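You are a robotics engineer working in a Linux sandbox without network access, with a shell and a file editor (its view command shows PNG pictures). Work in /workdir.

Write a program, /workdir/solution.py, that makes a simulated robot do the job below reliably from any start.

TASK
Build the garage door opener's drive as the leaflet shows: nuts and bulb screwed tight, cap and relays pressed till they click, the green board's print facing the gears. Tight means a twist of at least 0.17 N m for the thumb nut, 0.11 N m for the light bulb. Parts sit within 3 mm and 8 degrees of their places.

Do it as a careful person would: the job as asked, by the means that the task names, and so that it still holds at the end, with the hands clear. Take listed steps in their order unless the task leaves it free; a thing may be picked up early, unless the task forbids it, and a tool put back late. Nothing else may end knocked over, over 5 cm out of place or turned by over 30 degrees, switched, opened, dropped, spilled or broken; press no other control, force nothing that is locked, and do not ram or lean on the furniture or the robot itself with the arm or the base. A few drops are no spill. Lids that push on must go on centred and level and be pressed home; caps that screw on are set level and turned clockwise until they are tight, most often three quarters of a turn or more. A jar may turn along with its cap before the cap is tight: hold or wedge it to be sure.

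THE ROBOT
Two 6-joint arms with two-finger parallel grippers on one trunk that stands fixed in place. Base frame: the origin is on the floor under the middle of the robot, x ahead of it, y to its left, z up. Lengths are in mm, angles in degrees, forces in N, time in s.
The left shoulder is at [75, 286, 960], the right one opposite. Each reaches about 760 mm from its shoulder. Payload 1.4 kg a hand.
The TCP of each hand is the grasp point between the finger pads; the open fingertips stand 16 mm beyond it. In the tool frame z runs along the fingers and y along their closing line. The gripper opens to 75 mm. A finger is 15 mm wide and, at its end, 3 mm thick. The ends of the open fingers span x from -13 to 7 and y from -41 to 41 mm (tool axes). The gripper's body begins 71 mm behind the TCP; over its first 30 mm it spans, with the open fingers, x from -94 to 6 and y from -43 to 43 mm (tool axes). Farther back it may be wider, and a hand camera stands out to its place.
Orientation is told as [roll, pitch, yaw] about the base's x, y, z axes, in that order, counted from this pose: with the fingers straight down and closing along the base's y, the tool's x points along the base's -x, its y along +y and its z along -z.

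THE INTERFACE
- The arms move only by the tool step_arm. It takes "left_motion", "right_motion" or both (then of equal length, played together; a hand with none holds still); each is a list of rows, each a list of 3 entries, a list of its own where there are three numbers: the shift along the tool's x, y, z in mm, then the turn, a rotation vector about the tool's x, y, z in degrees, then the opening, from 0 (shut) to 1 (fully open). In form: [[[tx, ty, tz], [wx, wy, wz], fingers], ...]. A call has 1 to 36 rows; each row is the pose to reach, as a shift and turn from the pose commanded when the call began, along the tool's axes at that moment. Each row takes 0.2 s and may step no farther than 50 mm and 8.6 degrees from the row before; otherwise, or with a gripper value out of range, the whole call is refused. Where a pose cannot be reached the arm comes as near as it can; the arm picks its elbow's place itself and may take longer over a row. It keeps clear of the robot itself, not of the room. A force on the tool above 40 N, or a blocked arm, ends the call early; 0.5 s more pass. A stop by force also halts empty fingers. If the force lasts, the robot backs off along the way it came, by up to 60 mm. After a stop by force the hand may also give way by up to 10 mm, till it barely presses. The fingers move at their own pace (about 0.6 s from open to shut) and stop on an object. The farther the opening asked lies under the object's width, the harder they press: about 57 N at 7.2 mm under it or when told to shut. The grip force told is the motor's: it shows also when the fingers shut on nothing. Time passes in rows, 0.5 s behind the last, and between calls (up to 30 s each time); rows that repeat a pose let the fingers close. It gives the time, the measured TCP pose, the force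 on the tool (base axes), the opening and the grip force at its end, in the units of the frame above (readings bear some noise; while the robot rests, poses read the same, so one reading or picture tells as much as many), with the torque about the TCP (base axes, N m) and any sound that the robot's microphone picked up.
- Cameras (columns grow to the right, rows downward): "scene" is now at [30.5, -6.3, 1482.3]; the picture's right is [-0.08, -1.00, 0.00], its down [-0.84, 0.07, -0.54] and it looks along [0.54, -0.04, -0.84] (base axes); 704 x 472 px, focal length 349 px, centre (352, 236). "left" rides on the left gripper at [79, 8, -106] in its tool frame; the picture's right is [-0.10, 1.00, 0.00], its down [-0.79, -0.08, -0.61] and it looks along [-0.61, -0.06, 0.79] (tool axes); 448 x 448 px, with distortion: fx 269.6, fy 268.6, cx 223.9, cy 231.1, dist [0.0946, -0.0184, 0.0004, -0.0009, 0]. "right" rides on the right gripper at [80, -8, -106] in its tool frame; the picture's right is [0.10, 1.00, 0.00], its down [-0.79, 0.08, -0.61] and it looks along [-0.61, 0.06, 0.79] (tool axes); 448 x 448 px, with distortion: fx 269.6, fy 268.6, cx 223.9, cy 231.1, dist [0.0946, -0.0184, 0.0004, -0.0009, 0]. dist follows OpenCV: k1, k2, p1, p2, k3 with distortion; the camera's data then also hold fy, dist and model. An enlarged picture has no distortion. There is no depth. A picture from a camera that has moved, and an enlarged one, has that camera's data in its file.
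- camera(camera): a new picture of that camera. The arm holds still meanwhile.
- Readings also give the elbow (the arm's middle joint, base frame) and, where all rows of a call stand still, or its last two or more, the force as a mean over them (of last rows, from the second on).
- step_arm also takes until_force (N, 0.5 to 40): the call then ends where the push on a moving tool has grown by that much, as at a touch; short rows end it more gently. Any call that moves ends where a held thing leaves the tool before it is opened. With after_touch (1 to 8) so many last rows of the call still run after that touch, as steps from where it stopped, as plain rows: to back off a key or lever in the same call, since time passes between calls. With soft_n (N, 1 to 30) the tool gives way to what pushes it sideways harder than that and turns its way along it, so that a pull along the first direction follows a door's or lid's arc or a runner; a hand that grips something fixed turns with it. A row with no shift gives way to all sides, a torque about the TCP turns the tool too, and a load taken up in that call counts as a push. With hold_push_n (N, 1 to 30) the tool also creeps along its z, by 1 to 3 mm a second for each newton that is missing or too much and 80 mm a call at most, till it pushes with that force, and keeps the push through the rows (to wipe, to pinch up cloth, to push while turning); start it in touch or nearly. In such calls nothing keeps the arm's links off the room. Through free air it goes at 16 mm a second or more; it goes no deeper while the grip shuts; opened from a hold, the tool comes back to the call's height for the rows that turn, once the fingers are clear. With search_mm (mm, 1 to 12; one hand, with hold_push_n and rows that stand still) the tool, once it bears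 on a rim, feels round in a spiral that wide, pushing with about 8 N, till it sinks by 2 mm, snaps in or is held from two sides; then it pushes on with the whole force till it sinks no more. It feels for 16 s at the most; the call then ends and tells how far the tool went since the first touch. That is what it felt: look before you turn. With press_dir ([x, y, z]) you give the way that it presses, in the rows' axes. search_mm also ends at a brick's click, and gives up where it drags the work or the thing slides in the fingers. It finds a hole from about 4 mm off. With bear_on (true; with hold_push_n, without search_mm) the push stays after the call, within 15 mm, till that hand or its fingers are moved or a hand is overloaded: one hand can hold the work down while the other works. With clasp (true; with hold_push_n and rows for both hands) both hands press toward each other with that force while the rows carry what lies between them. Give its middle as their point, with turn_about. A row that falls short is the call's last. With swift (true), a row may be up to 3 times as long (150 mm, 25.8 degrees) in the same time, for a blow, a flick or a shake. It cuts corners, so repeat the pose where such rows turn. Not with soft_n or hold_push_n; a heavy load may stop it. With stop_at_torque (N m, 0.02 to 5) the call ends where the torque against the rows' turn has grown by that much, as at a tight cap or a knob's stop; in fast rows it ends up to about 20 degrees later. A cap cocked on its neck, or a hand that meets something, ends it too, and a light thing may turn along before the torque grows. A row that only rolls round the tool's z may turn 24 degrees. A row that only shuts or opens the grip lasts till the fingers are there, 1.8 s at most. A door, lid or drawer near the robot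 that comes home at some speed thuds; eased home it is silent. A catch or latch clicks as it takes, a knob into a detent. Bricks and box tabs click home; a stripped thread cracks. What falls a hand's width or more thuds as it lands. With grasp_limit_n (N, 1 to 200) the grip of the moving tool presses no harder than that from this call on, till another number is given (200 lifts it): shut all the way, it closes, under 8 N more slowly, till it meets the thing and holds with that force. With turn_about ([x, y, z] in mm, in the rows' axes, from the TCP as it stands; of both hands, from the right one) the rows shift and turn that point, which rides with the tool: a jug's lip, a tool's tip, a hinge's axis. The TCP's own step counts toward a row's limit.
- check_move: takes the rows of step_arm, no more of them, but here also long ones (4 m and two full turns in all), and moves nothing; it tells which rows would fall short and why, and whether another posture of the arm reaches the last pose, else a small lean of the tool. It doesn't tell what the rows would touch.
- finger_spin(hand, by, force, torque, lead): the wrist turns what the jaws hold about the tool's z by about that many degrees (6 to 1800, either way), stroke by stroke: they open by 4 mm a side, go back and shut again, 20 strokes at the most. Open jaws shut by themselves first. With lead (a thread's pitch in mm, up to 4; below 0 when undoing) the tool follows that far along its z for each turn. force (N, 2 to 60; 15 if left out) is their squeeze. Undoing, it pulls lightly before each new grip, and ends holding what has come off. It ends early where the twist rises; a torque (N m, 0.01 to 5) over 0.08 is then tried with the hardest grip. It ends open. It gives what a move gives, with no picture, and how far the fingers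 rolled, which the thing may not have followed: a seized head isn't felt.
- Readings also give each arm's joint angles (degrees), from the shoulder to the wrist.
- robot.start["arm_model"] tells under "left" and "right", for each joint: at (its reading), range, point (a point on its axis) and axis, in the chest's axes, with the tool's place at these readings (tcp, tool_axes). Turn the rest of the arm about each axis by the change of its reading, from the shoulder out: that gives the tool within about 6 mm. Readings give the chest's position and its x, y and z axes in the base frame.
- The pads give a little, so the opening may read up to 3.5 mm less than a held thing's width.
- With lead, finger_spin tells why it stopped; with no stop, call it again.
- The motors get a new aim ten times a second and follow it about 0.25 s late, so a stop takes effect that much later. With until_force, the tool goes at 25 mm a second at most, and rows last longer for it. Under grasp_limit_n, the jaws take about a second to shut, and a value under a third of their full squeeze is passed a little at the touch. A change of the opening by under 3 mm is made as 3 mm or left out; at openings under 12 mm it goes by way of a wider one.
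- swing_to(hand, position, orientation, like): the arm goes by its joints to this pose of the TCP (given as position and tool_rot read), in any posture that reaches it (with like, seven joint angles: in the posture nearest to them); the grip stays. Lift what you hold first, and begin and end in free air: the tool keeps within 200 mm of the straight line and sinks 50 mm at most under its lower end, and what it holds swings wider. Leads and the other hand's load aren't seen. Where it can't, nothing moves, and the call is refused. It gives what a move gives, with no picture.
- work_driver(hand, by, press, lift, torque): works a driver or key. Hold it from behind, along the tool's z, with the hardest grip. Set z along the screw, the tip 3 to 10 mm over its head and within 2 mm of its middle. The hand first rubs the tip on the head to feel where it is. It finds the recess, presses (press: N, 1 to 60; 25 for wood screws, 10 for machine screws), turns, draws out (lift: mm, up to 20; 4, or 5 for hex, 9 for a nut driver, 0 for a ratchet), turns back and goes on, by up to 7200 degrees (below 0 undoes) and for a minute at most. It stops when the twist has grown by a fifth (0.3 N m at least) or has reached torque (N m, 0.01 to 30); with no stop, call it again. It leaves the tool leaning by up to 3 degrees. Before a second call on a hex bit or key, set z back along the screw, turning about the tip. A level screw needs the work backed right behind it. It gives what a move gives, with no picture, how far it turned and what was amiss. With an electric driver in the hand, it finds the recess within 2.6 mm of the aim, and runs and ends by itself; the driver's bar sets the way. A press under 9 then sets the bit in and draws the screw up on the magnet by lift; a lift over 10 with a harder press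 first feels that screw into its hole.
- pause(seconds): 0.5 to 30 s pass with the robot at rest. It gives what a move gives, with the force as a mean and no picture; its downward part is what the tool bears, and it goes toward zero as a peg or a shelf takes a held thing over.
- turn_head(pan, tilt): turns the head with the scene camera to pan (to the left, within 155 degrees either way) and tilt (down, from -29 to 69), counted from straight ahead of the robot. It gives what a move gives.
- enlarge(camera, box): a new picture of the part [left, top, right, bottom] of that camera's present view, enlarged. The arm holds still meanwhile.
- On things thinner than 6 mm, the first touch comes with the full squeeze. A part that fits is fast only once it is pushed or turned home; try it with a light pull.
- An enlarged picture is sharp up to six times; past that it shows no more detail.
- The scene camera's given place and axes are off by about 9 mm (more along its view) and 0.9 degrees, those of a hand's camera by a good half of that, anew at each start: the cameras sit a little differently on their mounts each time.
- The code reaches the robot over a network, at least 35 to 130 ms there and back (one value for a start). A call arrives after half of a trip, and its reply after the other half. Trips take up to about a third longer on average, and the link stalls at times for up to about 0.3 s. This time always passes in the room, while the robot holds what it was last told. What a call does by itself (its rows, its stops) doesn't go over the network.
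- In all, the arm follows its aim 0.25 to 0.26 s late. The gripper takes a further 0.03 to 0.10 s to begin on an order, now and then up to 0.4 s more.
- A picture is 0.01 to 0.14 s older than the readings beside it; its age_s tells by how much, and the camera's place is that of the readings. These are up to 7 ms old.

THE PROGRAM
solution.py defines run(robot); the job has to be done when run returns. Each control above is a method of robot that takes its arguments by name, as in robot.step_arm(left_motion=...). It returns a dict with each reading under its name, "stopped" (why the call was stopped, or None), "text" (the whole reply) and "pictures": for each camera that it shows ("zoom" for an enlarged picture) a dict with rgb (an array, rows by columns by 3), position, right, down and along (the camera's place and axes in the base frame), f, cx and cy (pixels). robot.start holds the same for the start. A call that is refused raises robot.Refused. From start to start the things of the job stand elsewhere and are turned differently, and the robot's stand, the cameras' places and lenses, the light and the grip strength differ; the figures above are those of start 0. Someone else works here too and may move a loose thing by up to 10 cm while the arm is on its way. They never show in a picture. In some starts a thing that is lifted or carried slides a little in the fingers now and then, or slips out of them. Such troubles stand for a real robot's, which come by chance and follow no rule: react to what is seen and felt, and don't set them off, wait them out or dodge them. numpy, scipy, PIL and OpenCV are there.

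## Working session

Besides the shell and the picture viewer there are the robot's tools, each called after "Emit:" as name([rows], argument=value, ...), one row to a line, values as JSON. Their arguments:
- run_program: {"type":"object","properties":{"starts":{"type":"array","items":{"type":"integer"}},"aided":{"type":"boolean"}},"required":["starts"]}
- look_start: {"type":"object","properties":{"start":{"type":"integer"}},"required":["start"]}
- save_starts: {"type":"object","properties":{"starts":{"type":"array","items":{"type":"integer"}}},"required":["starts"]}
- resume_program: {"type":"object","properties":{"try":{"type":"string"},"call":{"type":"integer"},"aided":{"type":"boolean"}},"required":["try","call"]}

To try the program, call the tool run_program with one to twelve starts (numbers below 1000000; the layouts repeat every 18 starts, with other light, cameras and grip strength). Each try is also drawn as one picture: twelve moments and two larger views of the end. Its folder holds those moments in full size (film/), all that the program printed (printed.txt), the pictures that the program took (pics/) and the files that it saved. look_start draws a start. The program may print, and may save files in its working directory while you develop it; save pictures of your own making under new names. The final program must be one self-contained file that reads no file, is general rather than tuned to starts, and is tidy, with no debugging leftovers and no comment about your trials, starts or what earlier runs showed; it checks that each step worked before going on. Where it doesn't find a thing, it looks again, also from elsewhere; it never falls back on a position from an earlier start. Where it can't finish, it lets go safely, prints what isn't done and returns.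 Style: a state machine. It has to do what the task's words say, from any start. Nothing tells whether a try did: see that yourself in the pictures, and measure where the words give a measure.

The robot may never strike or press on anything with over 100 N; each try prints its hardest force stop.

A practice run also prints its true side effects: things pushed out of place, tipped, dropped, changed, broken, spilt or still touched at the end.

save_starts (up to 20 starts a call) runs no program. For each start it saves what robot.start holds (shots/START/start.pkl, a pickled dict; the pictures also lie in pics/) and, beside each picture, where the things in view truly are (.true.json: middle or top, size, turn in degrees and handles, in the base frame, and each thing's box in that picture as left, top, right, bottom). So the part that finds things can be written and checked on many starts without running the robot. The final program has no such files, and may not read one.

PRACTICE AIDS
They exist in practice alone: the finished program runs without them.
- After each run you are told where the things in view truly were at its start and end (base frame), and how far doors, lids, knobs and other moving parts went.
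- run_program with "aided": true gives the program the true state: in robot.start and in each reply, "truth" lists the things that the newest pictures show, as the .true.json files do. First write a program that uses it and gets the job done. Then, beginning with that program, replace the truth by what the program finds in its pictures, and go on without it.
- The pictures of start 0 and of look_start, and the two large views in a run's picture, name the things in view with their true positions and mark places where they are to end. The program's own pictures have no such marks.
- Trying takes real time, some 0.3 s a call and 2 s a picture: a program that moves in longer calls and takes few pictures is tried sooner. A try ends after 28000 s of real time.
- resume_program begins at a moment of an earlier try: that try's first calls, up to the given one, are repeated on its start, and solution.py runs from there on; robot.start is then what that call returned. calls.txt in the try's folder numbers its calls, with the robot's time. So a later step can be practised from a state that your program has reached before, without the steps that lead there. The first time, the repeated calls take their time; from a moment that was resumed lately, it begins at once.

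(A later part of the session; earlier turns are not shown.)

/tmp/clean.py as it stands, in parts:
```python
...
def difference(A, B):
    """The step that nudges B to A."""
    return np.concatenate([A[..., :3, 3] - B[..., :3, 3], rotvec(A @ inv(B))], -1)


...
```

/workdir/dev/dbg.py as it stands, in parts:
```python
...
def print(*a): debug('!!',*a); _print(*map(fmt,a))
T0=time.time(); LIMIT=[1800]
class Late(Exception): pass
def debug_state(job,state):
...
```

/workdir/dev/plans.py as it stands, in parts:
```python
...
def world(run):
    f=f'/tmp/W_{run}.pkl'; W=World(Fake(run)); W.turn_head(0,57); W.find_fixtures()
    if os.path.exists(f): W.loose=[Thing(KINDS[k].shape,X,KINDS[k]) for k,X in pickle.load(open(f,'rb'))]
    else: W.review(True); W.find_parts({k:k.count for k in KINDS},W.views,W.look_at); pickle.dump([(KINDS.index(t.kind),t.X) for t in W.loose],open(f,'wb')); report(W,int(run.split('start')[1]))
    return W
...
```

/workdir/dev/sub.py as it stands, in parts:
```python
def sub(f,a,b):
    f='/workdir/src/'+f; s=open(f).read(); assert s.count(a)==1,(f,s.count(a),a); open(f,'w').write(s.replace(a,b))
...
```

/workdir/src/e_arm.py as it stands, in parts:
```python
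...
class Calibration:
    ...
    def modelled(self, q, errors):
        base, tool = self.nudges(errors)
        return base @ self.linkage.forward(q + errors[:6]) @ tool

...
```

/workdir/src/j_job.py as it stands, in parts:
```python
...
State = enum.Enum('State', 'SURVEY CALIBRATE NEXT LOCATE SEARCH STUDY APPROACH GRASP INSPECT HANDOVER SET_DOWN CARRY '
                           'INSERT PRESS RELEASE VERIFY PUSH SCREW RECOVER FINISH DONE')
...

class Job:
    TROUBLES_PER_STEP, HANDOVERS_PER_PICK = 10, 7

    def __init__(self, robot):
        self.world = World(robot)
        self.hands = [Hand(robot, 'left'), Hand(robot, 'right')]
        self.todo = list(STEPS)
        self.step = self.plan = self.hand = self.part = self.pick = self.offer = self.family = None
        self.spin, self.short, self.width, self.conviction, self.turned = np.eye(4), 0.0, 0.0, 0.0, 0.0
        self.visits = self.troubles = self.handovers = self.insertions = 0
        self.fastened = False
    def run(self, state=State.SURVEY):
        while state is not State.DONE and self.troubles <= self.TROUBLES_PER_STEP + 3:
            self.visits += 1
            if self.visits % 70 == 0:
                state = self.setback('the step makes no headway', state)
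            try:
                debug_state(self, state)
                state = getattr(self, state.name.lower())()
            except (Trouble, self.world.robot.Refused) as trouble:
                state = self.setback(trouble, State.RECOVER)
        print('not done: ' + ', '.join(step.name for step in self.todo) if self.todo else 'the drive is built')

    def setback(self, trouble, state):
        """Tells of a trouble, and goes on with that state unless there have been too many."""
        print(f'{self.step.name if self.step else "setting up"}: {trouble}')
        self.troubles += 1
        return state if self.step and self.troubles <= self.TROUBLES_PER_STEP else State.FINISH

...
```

```bash
sed -n 926,1400p /tmp/clean.py
```

```text
# ---------------------------------------------------------------------------------------------
# Arms: geometry, what the pictures teach about the hand's true place, and soft, sticky joints
# ---------------------------------------------------------------------------------------------
JOINTS = [0, 1, 3, 4, 5, 6]                                   # of the seven readings
STRAIGHT = np.array([0, 0, 0, 0, 90, 0])
LEAST_BEND = 17.0                                             # with a straighter elbow, friction reads as a great force
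TRUNK = 205.0                                                 # how near the wrist may come to the robot's middle
STIFFNESS = np.array([80.0, 80, 80, 18, 14, 8]) * DEG         # N m for each degree
FRICTION = np.array([0.25, 0.72, 0.25, 0.25, 0.2, 0.25])      # degrees by which a moving joint trails


class Linkage:
    """Where an arm's joint readings put its tool, and the other way round. Works on arrays."""

    def __init__(self, start, side):
        model = start['arm_model'][side]
        chest = pose(np.array(start['chest axes']).T, start['chest position'])
        self.mirror = np.where([1, 0, 0, 0, 1, 1], -np.sign(model['axis'][0][2]), 1)
        point, q = apply(chest, model['point']), self.angles(model['at'])
        self.limits = np.sort([self.angles(ends) for ends in np.transpose(model['range'])], 0)
        self.offsets = np.zeros(6)
        self.base = np.r_[point[0, :2], point[1, 2]]
        self.shoulder = norm(point[1] - self.base)
        self.upper, self.fore = norm(point[3] - point[1]), norm(point[4] - point[3])
        self.kink = q[1] + q[2] - angle(point[4] - point[3], EZ)
        self.wrist = (point[5] - point[4]) @ turns(2, -q[0]) @ turns(1, q[1:4].sum()) @ EZ
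        self.tcp = apply(inv(self.hub(q)), apply(chest, model['tcp']))

    def angles(self, readings):
        """The six joint angles, counted the same way round on both arms."""
        return (np.array(readings)[JOINTS] - STRAIGHT) * self.mirror + STRAIGHT

    def joint_places(self, q):
        """The shoulder, the elbow and the two wrist joints."""
        pitch = np.cumsum(q[..., 1:4], -1) - (0, self.kink, 0)
        links = np.array([self.upper, self.fore, self.wrist])
        zero = np.zeros_like(q[..., :1])
        out = self.shoulder + np.cumsum(np.concatenate([zero, links * np.sin(pitch * DEG)], -1), -1)
        up = np.cumsum(np.concatenate([zero, links * np.cos(pitch * DEG)], -1), -1)
        return self.base + np.stack([out * np.cos(q[..., :1] * DEG), -out * np.sin(q[..., :1] * DEG), up], -1)

    def hub(self, q):
        R = turns(2, -q[..., 0]) @ turns(1, q[..., 1:4].sum(-1) - 180) @ turns(0, q[..., 4] - 90)
        return pose(R @ turns(2, q[..., 5]) @ FINGERS_DOWN, self.joint_places(q)[..., 3, :])

    def forward(self, q):
        return self.hub(q) @ pose(at=self.tcp)

    def inverse(self, T):
        """The joint angles for tool poses. The elbow stays a little bent; far out of reach it is not a number."""
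        hub = (T @ pose(at=-self.tcp))[..., :3, 3] - self.base
        bearing = heading(hub)
        M = turns(2, -bearing) @ T[..., :3, :3] @ FINGERS_DOWN
        pitch = 180 + np.arctan2(M[..., 0, 2], M[..., 2, 2]) / DEG
        out = norm(hub[..., :2]) - self.shoulder - self.wrist * np.sin(pitch * DEG)
        up = hub[..., 2] - self.wrist * np.cos(pitch * DEG)
        cosine = (out ** 2 + up ** 2 - self.upper ** 2 - self.fore ** 2) / (2 * self.upper * self.fore)
        bend = np.arccos(np.where(abs(cosine) < 1.1, np.clip(cosine, -1, np.cos(LEAST_BEND * DEG)), np.nan))
        lift = np.arctan2(out, up) - np.arctan2(self.fore * np.sin(bend), self.upper + self.fore * np.cos(bend))
        lift, elbow = lift / DEG, bend / DEG + self.kink
        return np.stack([-bearing, lift, elbow, pitch - lift - elbow, 90 - np.arcsin(M[..., 1, 2].clip(-1, 1)) / DEG,
                         np.arctan2(M[..., 1, 0], M[..., 1, 1]) / DEG], -1)

    def slack(self, q):
        """About how many degrees a posture is from a joint's end, a straight or folded elbow, a folded wrist, or the
        robot's trunk. A joint whose reading is off meets one of its ends that much earlier."""
        low, high = self.limits + [(0, 0, self.kink + LEAST_BEND + 2, 0, 10, 0), (0, 0, -24, 0, -10, 0)]
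        low, high = low - np.minimum(self.offsets, 0), high - np.maximum(self.offsets, 0)
        trunk = (norm(self.joint_places(q)[..., 2:, :2]).min(-1) - TRUNK) / 3
        return np.nan_to_num(np.minimum(np.minimum(q - low, high - q).min(-1), trunk), nan=-99)

    def jacobian(self, q):
        """The tool's nudge for a degree of each joint, in columns."""
        return difference(self.forward(q + 0.01 * np.eye(6)), self.forward(q)).T / 0.01


class Calibration:
    """Where the fingers truly are: joint offsets, a nudge of the base and one of the tool, fitted to sightings,
    and what is left over near the newest one."""
    DOUBT = np.r_[1.5, 1.5, 1.5, 3, 3, 3, 25, 20, 25, 1.5, 1.5, 4, 4, 4, 1, 1, 1]
    NOISE = spread(1.2, 0.3)
    PIVOT = np.array([500.0, 0, 800])

    def __init__(self, linkage):
        self.linkage = linkage
        self.errors = np.zeros(len(self.DOUBT))
        self.sightings = []
        self.near, self.rest = np.zeros(6), np.zeros(6)

    def nudges(self, errors):
        return turned(pose(at=errors[6:9]), np.r_[errors[9:11], 0], self.PIVOT), pose(rot(errors[14:]), errors[11:14])

    def modelled(self, q, errors):
        base, tool = self.nudges(errors)
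        return base @ self.linkage.forward(q + errors[:6]) @ tool

    def leftover(self, q):
        return self.rest * np.exp(-0.5 * (norm(q - self.near)[..., None] / 30) ** 2)

    def tool(self, q):
        return self.modelled(q + self.leftover(q), self.errors)

    def modelled_joints(self, T):
        base, tool = self.nudges(self.errors)
        return self.linkage.inverse(inv(base) @ T @ inv(tool)) - self.errors[:6]

    def joints(self, T):
        q = self.modelled_joints(T)
        return q - self.leftover(q)

    def learn(self, q, T, information):
        """Takes in that the tool was seen at T while the joints read q."""
        weight = information - information @ np.linalg.solve(information + self.NOISE, information)
        self.sightings = [s for s in self.sightings if norm(s[0] - q) > 8][-60:] + [(q, T, weight)]
        Q, seen, W = map(np.array, zip(*self.sightings))
        for _ in range(3):
            here = self.modelled(Q, self.errors)
            miss = difference(seen, here)
            trials = self.errors + 0.01 * np.eye(len(self.errors))
            J = np.stack([difference(self.modelled(Q, trial), here) for trial in trials], -1) / 0.01
            trust = 1 / (1 + np.einsum('ni,nij,nj->n', miss, W, miss) / 30)
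            JW = np.swapaxes(J, 1, 2) @ W * (trust / trust.max())[:, None, None]
            self.errors += np.linalg.solve((JW @ J).sum(0) + np.diag(self.DOUBT ** -2),
                                           (JW @ miss[..., None]).sum(0)[:, 0] - self.errors / self.DOUBT ** 2)
        self.linkage.offsets[3:] = 1.2 * self.errors[3:6]
        here = self.modelled(q, self.errors)
        local = np.linalg.solve(information + self.NOISE, information @ difference(T, here))
        self.near, self.rest = q, np.nan_to_num(self.modelled_joints(nudged(here, local)) - q)


# ---------------------------------------------------------------------------------------------
# The bench as the scene camera shows it
# ---------------------------------------------------------------------------------------------
GREYS = ('light', 'dark')
ALONG_BENCH = spread((15, 15, 0.02), (0.005, 0.005, 3))
AROUND = np.array([level(bearing) for bearing in range(0, 360, 45)])


class Trouble(Exception):
    """A step did not work out as it should."""


class Thing:
    def __init__(self, shape, X, kind=None):
        self.shape, self.X, self.kind = shape, X, kind
        skin = np.concatenate(list(shape.hulls()))
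        self.bounds = np.array([skin.min(0) - 3, skin.max(0) + 3])

    @property
    def middle(self):
        return apply(self.X, self.bounds.mean(0))

    def distance(self, points, beyond):
        """The points' distances, worked out exactly only where they may be under beyond."""
        local = apply(inv(self.X), points)
        found = np.maximum(self.bounds[0] - local, local - self.bounds[1]).max(1)
        near = np.flatnonzero(found < beyond)
        for batch in np.array_split(near, len(near) // 4000 + 1):
            found[batch] = self.shape.distance(local[batch])
        return found


def levelled(X, z):
    """A pose set upright on the level z."""
    return pose(turns(2, heading(X[:3, 0])), (X[0, 3], X[1, 3], z))


def zoom_box(uv, size):
    """The box of a picture's shape and within it that holds these pixels."""
    width = np.clip((np.ptp(uv, axis=0) / size).max(), 1 / 6, 1) * size
    low = np.clip((uv.min(0) + uv.max(0) - width) / 2, 0, size - width)
    return [int(round(value)) for value in np.r_[low, low + width]]


class World:
    HEAD_POSES = [(0, 57), (8, 52), (-8, 62)]
    BENCH = ((330, -480), (700, 480))
    ZONES = dict(left=((290, -20), (740, 620)), right=((290, -620), (770, 30)))

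    def __init__(self, robot):
        self.robot = robot
        self.table = 740.0
        self.chassis = self.leaflet = self.camera = self.wood = None
        self.correction = np.eye(4)
        self.trays, self.holders, self.placed, self.clutter, self.loose = {}, {}, {}, [], []
        self.views, self.changes, self.mistakes = [], [], []

    def fixtures(self):
        things = [self.chassis, self.leaflet, *self.trays.values(), *self.holders.values(), *self.clutter,
                  *self.placed.values()]
        return [thing for thing in things if thing]

    def things(self, skip=None):
        return [thing for thing in self.fixtures() + self.loose if thing is not skip]

    def seat(self, step):
        return self.chassis.X @ step.seat

    def in_the_way(self, view, point, skip=None):
        """The things that may hide what is around a point, as shapes with poses."""
        line = point - np.outer(np.arange(0, 200, 20), unit(point - view.T[:3, 3]))
        return [(thing.shape, thing.X) for thing in self.things(skip)
                if thing not in [*self.trays.values(), *self.clutter] and thing.distance(line, 0).min() < 60]

    def clearance(self, poses, spheres, skip=None, enough=20):
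        """For each pose, how far the spheres that ride on it stay from everything."""
        points = apply(poses, spheres[:, :3]).reshape(-1, 3)
        radii = np.tile(spheres[:, 3], len(poses))
        found = points[:, 2] - self.table
        for thing in self.things(skip):
            found = np.minimum(found, thing.distance(points, radii + enough))
        return (found - radii).reshape(len(poses), len(spheres)).min(1)

    # The scene camera

    def turn_head(self, pan, tilt):
        self.robot.turn_head(pan=pan, tilt=tilt)
        self.camera = View(self.robot.camera(camera='scene')['pictures']['scene'])
        self.correction = np.eye(4)

    def look(self, points):
        """An enlarged picture that holds these points."""
        uv = self.camera.project(apply(inv(self.correction), points))
        box = zoom_box(uv, np.array(self.camera.free.shape[::-1]))
        view = View(self.robot.enlarge(camera='scene', box=box)['pictures']['zoom'], wood=self.wood)
        view.T = self.correction @ view.T
        return view

    def look_at(self, point, radius):
        return self.look(point + radius * np.r_[np.eye(3), -np.eye(3)])

    def look_over(self, low, high):
        return self.look(np.array(list(itertools.product(*zip(low, high), (self.table, self.table + 90)))))

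    # The fixtures

    def find_chassis(self, overview):
        grey = overview.colours()
        ground = overview.on_level(overview.pixels(), self.table + 20)
        grey = (grey['light'] | grey['dark']) & (abs(ground[..., 0] - 490) < 170) & (abs(ground[..., 1]) < 380)
        for _, uv in peaks(grey, 200 * overview.scale(np.array([500, 0, self.table])), 3):
            at = overview.on_level(uv, self.table + 20) - 20 * EZ
            view = self.look_at(at + 20 * EZ, 165)
            poses = [pose(R, at) for R in turns(2, np.arange(0, 360, 8))]
            match = search(CHASSIS, poses, view, spread(25, (2, 2, 6)), 60 * view.scale(at))[0]
            if match.score > 0.4:
                return self.refit_chassis(match.X, self.look_at_chassis(match.X), spread(15, 3))
        return None

    def look_at_chassis(self, X):
        return self.look(apply(X, list(itertools.product((-135, 135), (-95, 95), (0, 80)))))

    def refit_chassis(self, X, view, stiffness=ALONG_BENCH, others=()):
        others = [*others, *((thing.shape, thing.X) for thing in self.placed.values())]
        match = search(CHASSIS, [X], view, stiffness, 12, others)[0]
        match = fit(CHASSIS, match.X, [view], match.X, stiffness, (5, 3, 3), others)
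        return match.X if match.score > 0.5 else None

    def follow_chassis(self):
        """Makes sure of where the chassis stands, and moves what is built into it along."""
        X = self.refit_chassis(self.chassis.X, self.look_at_chassis(self.chassis.X))
        if X is None:
            X = self.find_chassis(self.look_over(*self.BENCH))
            X = X if X is None else self.refit_chassis(levelled(X, self.table), self.look_at_chassis(X))
        if X is None:
            raise Trouble('the chassis is not to be seen')
        move = levelled(X, self.table) @ inv(self.chassis.X)
        if self.moved(X) > 1.5:
            for thing in (self.chassis, *self.placed.values()):
                thing.X = move @ thing.X

    def moved(self, X):
        """How far the chassis, if it is seen at X, has moved."""
        return norm(difference(levelled(X, self.table), self.chassis.X) * (1, 1, 1, 2, 2, 2))

    def level_on(self, X):
        """Sets the camera's pose right, given that the chassis, seen at X, stands level."""
        self.table = X[2, 3]
        self.chassis = Thing(CHASSIS, levelled(X, self.table))
        self.correction = self.chassis.X @ inv(X) @ self.correction

    def find_leaflet(self):
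        view = self.look(np.array([(660, -490, self.table), (660, 490, self.table), (950, 0, self.table + 290)]))
        poses = [pose(turns(2, yaw) @ LEAFLET_LEAN, (730, y, self.table))
                 for yaw in (-96, -92, -88, -84, -80) for y in range(-200, 201, 80)]
        stiffness = spread((40, 40, 3), (3, 3, 5))
        match = search(LEAFLET, poses, view, stiffness, 45, best=6)[0]
        match = polished(LEAFLET, match, view, stiffness, 10 * AROUND)
        self.leaflet = Thing(LEAFLET, match.X) if match.score > 0.4 else None

    def find_tray(self, side, view):
        whole = tray_shape(side)
        outward = EY if side == 'left' else -EY
        poses = [pose(turns(2, yaw), self.chassis.X[:3, 3] + ahead * EX + aside * outward)
                 for yaw in np.arange(-99, -80, 3) for ahead in (-45, 45) for aside in (260, 350)]
        others, stiffness = [(CHASSIS, self.chassis.X)], spread((20, 20, 0.5), (0.05, 0.05, 3))
        match = search(whole, poses, view, stiffness, 55 * view.scale(poses[0][:3, 3]), others)[0]
        view = self.look(apply(match.X, list(itertools.product((-125, 125), (-135, 135), (0, 30)))))
        match = search(whole, [match.X], view, stiffness, 15, others)[0]
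        match = polished(whole, match, view, stiffness, 6 * AROUND, others)
        match = fit(whole, match.X, [view], match.X, spread((5, 5, 2), (0.1, 0.1, 1)), (3, 3), others)
        if match.score > 0.3:
            X = levelled(match.X, match.X[2, 3])
            self.trays[side] = Thing(tray_shape(side, holders=False), X)
            self.holders[side] = Thing(tray_shape(side, slab=False), X)
        return match.score > 0.3

    def bulky(self, view, mask):
        """Those patches of a mask that are far larger than any part."""
        size = int(70 * view.scale_on_level(self.table))
        discs = [cv2.getStructuringElement(cv2.MORPH_ELLIPSE, (size + more, size + more)) for more in (0, size // 6)]
        closed = cv2.morphologyEx(np.uint8(mask), cv2.MORPH_CLOSE, np.ones((3, 3)))
        return cv2.dilate(cv2.erode(closed, discs[0]), discs[1]) > 0

    def find_clutter(self):
        """Takes each bulky, coloured thing beside the trays for a heap to keep clear of."""
        view = self.look_over((300, -800), (700, 800))
        colours, ground = view.colours(), view.on_level(view.pixels(), self.table)
        mask = colours['red'] | colours['green'] | ((view.tones()[..., :2] - self.wood).sum(2) < -0.75)
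        mask = cv2.morphologyEx(np.uint8(mask & ~self.covered(view)), cv2.MORPH_CLOSE, np.ones((5, 5)))
        mask &= (ground[..., 0] > 280) & (ground[..., 0] < 850)
        labels = cv2.connectedComponents(cv2.morphologyEx(mask, cv2.MORPH_OPEN, np.ones((7, 7))))[1]
        for label in set(labels[self.bulky(view, mask)]) - {0}:
            low, high = np.percentile(ground[labels == label][:, :2], (0.5, 99.5), 0)
            heap = Shape(20)
            for inset, height in (((0, 45), 70), ((45, 0), 70), (28, 160)):
                heap.box((*low + inset, 0), (*high - inset, height), 0)
            self.clutter.append(Thing(heap, pose(at=self.table * EZ)))

    def find_fixtures(self):
        overview = self.look_over(*self.BENCH)
        self.wood = overview.wood = np.median(overview.tones()[..., :2], (0, 1))
        X = self.find_chassis(overview)
        if X is None:
            return False
        self.level_on(X)
        self.find_leaflet()
        self.trays, self.holders, self.clutter = {}, {}, []
        self.find_clutter()
        return all([self.find_tray(side, self.look_over(*zone)) for side, zone in self.ZONES.items()])

    # The loose parts

    def rested(self, kind, X, eye):
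        """The pose slid along the line of sight until the part rests on something."""
        ray = unit(apply(X, kind.middle) - eye)
        slides = np.outer(np.arange(-60, 90, 0.75), ray)
        points = (apply(X, kind.skin) + slides[:, None]).reshape(-1, 3)
        gap = points[:, 2] - self.table
        for thing in (self.chassis, *self.trays.values()):
            gap = np.minimum(gap, thing.distance(points, 1))
        return shifted(X, slides[np.argmax(gap.reshape(len(slides), -1).min(1) < 0)])

    def review(self, afresh):
        """Looks the bench over, notes what has changed, and forgets the parts that lay there."""
        before, self.views = self.views, [self.look_over(*zone) for zone in self.ZONES.values()]
        changes = []
        for side, old, new in zip(self.ZONES, before, self.views):
            change = new.tones() - old.tones()
            change = cv2.medianBlur(np.uint8(norm(change - np.median(change, (0, 1))) > 0.13), 3)
            changes.append((new, change))
            for thing in list(self.loose):
                inside = new.silhouette(thing.shape, thing.X) > 0
                if inside.any() and change[inside].mean() > 0.3:
                    self.loose.remove(thing)
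            tray, still = self.trays[side], spread((20, 20, 0.01), (0.01, 0.01, 5))
            then, now = (fit(tray.shape, tray.X, [view], tray.X, still) for view in (old, new))
            if now.score < 0.7 * then.score or norm(difference(now.X, then.X)) > 1.5:
                self.find_tray(side, new)
        self.changes = changes if afresh else self.changes + changes

    def forget(self, part):
        """Drops a part that was not as it seemed, and trusts such a sighting less from now on."""
        self.mistakes.append((part.kind, part.middle))
        self.loose.remove(part)

    def changed(self, view):
        """Where a picture shows places that have looked different of late."""
        ground = view.on_level(view.pixels(), self.table + 20)
        return sum((old.sample(change, ground) for old, change in self.changes), 0 * view.free) > 0

    def covered(self, view, kind=None):
        """Where a picture shows the leaflet, clutter or a known part; for grey kinds, the unchanged chassis too."""
        things = set(self.things()) - {self.chassis, *self.trays.values(), *self.holders.values()}
        known = sum((view.silhouette(thing.shape, thing.X, 2) for thing in things), 0 * view.free) > 0
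        if kind and kind.colour not in GREYS:
            return known
        return known | (view.silhouette(CHASSIS, self.chassis.X, 2) > 0) & ~self.changed(view)

    def bare_wood(self, view):
        """The hue of the bare bench in a picture."""
        ground = view.on_level(view.pixels(), self.table)
        bare = (abs(ground[..., 0] - 520) < 260) & (abs(ground[..., 1]) < 650) & (view.free > 0)
        bare &= sum(view.silhouette(thing.shape, thing.X, 6) for thing in self.things()) == 0
        return np.median(view.tones()[bare, :2], 0) if bare.sum() > 500 else self.wood

    @staticmethod
    def judge(kind, match, view, colour, covered):
        """How well a fit agrees with the picture's edges and colours."""
        inside = view.silhouette(kind.shape, match.X)
        rim = cv2.dilate(inside, np.ones((9, 9), np.uint8)) > cv2.dilate(inside, np.ones((3, 3), np.uint8))
        inside, colour = inside > 0, colour if kind.colour not in GREYS else colour & ~covered
        if not (inside.any() and rim.any()):
            return 0.0
        return match.score + 0.5 * (min(colour[inside].mean(), 0.8) - colour[rim].mean()) - 0.2 * covered[inside].mean()

    def identify(self, kind, view, middle):
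        """The best pose for a part of this kind that shows near a point, and its merit."""
        others, eye, covered = self.in_the_way(view, middle), view.T[:3, 3], self.covered(view, kind)
        colour = view.colours()[kind.colour]
        reach = (8 + 0.4 * max(kind.height, kind.width)) * view.scale(middle)
        found = []
        for orientations, tilt, bonus in ((kind.rests, 0.1, 0.07), (kind.leans, 8, 0)):
            poses = [self.rested(kind, kind.at(R, middle), eye) for R in orientations]
            for match in kind.sightings(poses, view, spread(6, (tilt, tilt, 10)), reach, others):
                found.append((self.judge(kind, match, view, colour, covered) + bonus, match.X))
        merit, X = max(found, key=lambda entry: entry[0])
        X = self.rested(kind, max(kind.ways(X), key=lambda way: way[2, 2]), eye)
        for seat in [self.seat(step) for step in STEPS if step.kind is kind and step not in self.placed]:
            seen, seated = view.project(apply(np.array([X, seat]), [kind.middle])[:, 0])
            if norm(seen - seated) < 8 * view.scale(middle):
                X = kind.at(X[:3, :3], apply(seat, kind.middle))
        mistaken = sum(other is kind and norm(at - apply(X, kind.middle)) < 15 for other, at in self.mistakes)
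        return merit - 0.2 * mistaken, X

    def unexplained(self, view):
        """Masks of the colours and of the changes on the bench, without whatever is far larger than a part."""
        masks = dict(view.colours(), changed=self.changed(view))
        ground = view.on_level(view.pixels(), self.table + 20)[..., :2]
        zones = [np.all((ground > low) & (ground < np.add(high, (60, 0))), 2) for low, high in self.ZONES.values()]
        bulky = self.bulky(view, (masks['light'] | masks['dark'] | masks['blue']) & ~masks['changed'])
        inside = np.any(zones, 0) & ~bulky & (view.free > 0)
        return {name: mask & inside for name, mask in masks.items()}

    def seeds(self, kind, views, masks):
        """Points where a part of this kind may be: by a change, by its colour, and tall ones by their edges."""
        by_change, by_colour, by_edges = [], [], []
        for view, mask in zip(views, masks):
            covered, scale = self.covered(view, kind), view.scale_on_level(self.table + 40)
            size = np.sqrt(kind.width * max(kind.height, kind.width / 3)) * scale
            height = self.table + TRAY_TOP + min(kind.height, kind.width) / 2
            for seeds, patch in ((by_change, mask['changed']), (by_colour, mask[kind.colour])):
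                seeds += [(density, view.on_level(uv, height)) for density, uv in peaks(patch & ~covered, size, 6)]
            if kind.height > 60:
                grid = np.array(list(itertools.product(range(335, 770, 90), range(-585, 620, 90), [self.table])))
                poses = pose(at=grid[view.shows(view.project(grid))])
                for score, X in roughly(kind.shape, poses, view, 50 * scale):
                    if covered[view.silhouette(kind.shape, X) > 0].mean() < 0.7:
                        by_edges.append((score, apply(X, kind.middle)))
        by_change, by_colour, by_edges = ([point for _, point in sorted(seeds, key=lambda seed: -seed[0])]
                                          for seeds in (by_change, by_colour, by_edges))
        return by_colour[:2] + by_change[:3] + by_edges[:2] + by_colour[2:] + by_edges[2:4]

    def find_parts(self, wanted, views, look_at, least=0.6):
        """Looks for so many parts of each kind in these pictures, and more closely by the given means."""
        masks, close = [self.unexplained(view) for view in views], []
        for kind in KINDS:
            for _ in range(wanted[kind]):
                found = []
                for point in self.seeds(kind, views, masks):
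                    view = next((v for v in close if v.shows(v.project(point[None]), 65 * v.scale(point))[0]), None)
                    if view is None:
                        view = look_at(point, 60)
                        close.append(view)
                    found.append(self.identify(kind, view, point))
                    if found[-1][0] > 0.9:
                        break
                merit, X = max(found, key=lambda entry: entry[0], default=(0, None))
                if merit > least:
                    self.loose.append(Thing(kind.shape, X, kind))


# ---------------------------------------------------------------------------------------------
```

```bash
cd /workdir/dev; python - <<'E'
import ast,re,collections
src=open('/tmp/clean.py').read(); t=ast.parse(src)
names=collections.Counter(re.findall(r'[A-Za-z_]\w*',src))
for n in ast.walk(t):
    if isinstance(n,(ast.FunctionDef,ast.ClassDef)) and names[n.name]<2: print('unused def',n.name)
    if isinstance(n,ast.Attribute) and isinstance(n.ctx,ast.Store) and names[n.attr]<2: print('unused attr',n.attr)
for f in ast.walk(t):
    if isinstance(f,ast.FunctionDef):
        st={n.id for n in ast.walk(f) if isinstance(n,ast.Name) and isinstance(n.ctx,ast.Store)}|{a.arg for a in f.args.args}
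        ld={n.id for n in ast.walk(f) if isinstance(n,ast.Name) and isinstance(n.ctx,ast.Load)}
        if st-ld-{'_','self'}: print(f.name,st-ld-{'_','self'})
for n in t.body:
    if isinstance(n,ast.Assign):
        for x in ast.walk(n):
            if isinstance(x,ast.Name) and isinstance(x.ctx,ast.Store) and names[x.id]<2: print('unused',x.id)
print(re.findall(r'.*(?:debug|open\(|truth|pickle|start \d|trial).*',src))
E
```

```text
unused def survey
unused def calibrate
unused def locate
unused def study
unused def approach
unused def grasp
unused def inspect
unused def set_down
unused def carry
unused def release
unused def verify
unused def screw
unused def recover
unused def finish
['            trials = self.errors + 0.01 * np.eye(len(self.errors))', '            J = np.stack([difference(self.modelled(Q, trial), here) for trial in trials], -1) / 0.01']
```

```bash
cd /workdir/dev; export OMP_NUM_THREADS=1; python - <<'E'
from sub import *
sub('e_arm.py','''            trials = self.errors + 0.01 * np.eye(len(self.errors))
            J = np.stack([difference(self.modelled(Q, trial), here) for trial in trials], -1) / 0.01
''','''            variants = self.errors + 0.01 * np.eye(len(self.errors))
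            J = np.stack([difference(self.modelled(Q, variant), here) for variant in variants], -1) / 0.01
''')
sub('j_job.py','''            except (Trouble, self.world.robot.Refused) as trouble:
                state = self.setback(trouble, State.RECOVER)
''','''            except Exception as trouble:    # whatever has gone wrong, the hands are to be brought to safety
                state = self.setback(trouble, State.RECOVER)
''')
sub('j_job.py','''class Job:
    TROUBLES_PER_STEP''','''class Job:
    """Each state has a method of its name, which does the work and returns the next state."""
    TROUBLES_PER_STEP''')
E
sed -i 's/class Late(Exception)/class Late(BaseException)/' dbg.py; grep -n "class Late" dbg.py; python build.py /workdir/solution.py; cd /tmp; python -c "
import importlib.util
s=importlib.util.spec_from_file_location('s','/workdir/solution.py'); m=importlib.util.module_from_spec(s); s.loader.exec_module(m); print(m.run)"; rm -rf /workdir/__pycache__; tail -5 /workdir/solution.py; cp -r /workdir/src /workdir/dev/src_027
```

```text
9:class Late(BaseException): pass
2682 lines; over 120: 0 max 120
<function run at 0x7f8911f849a0>
        return State.DONE


def run(robot):
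    Job(robot).run()
```

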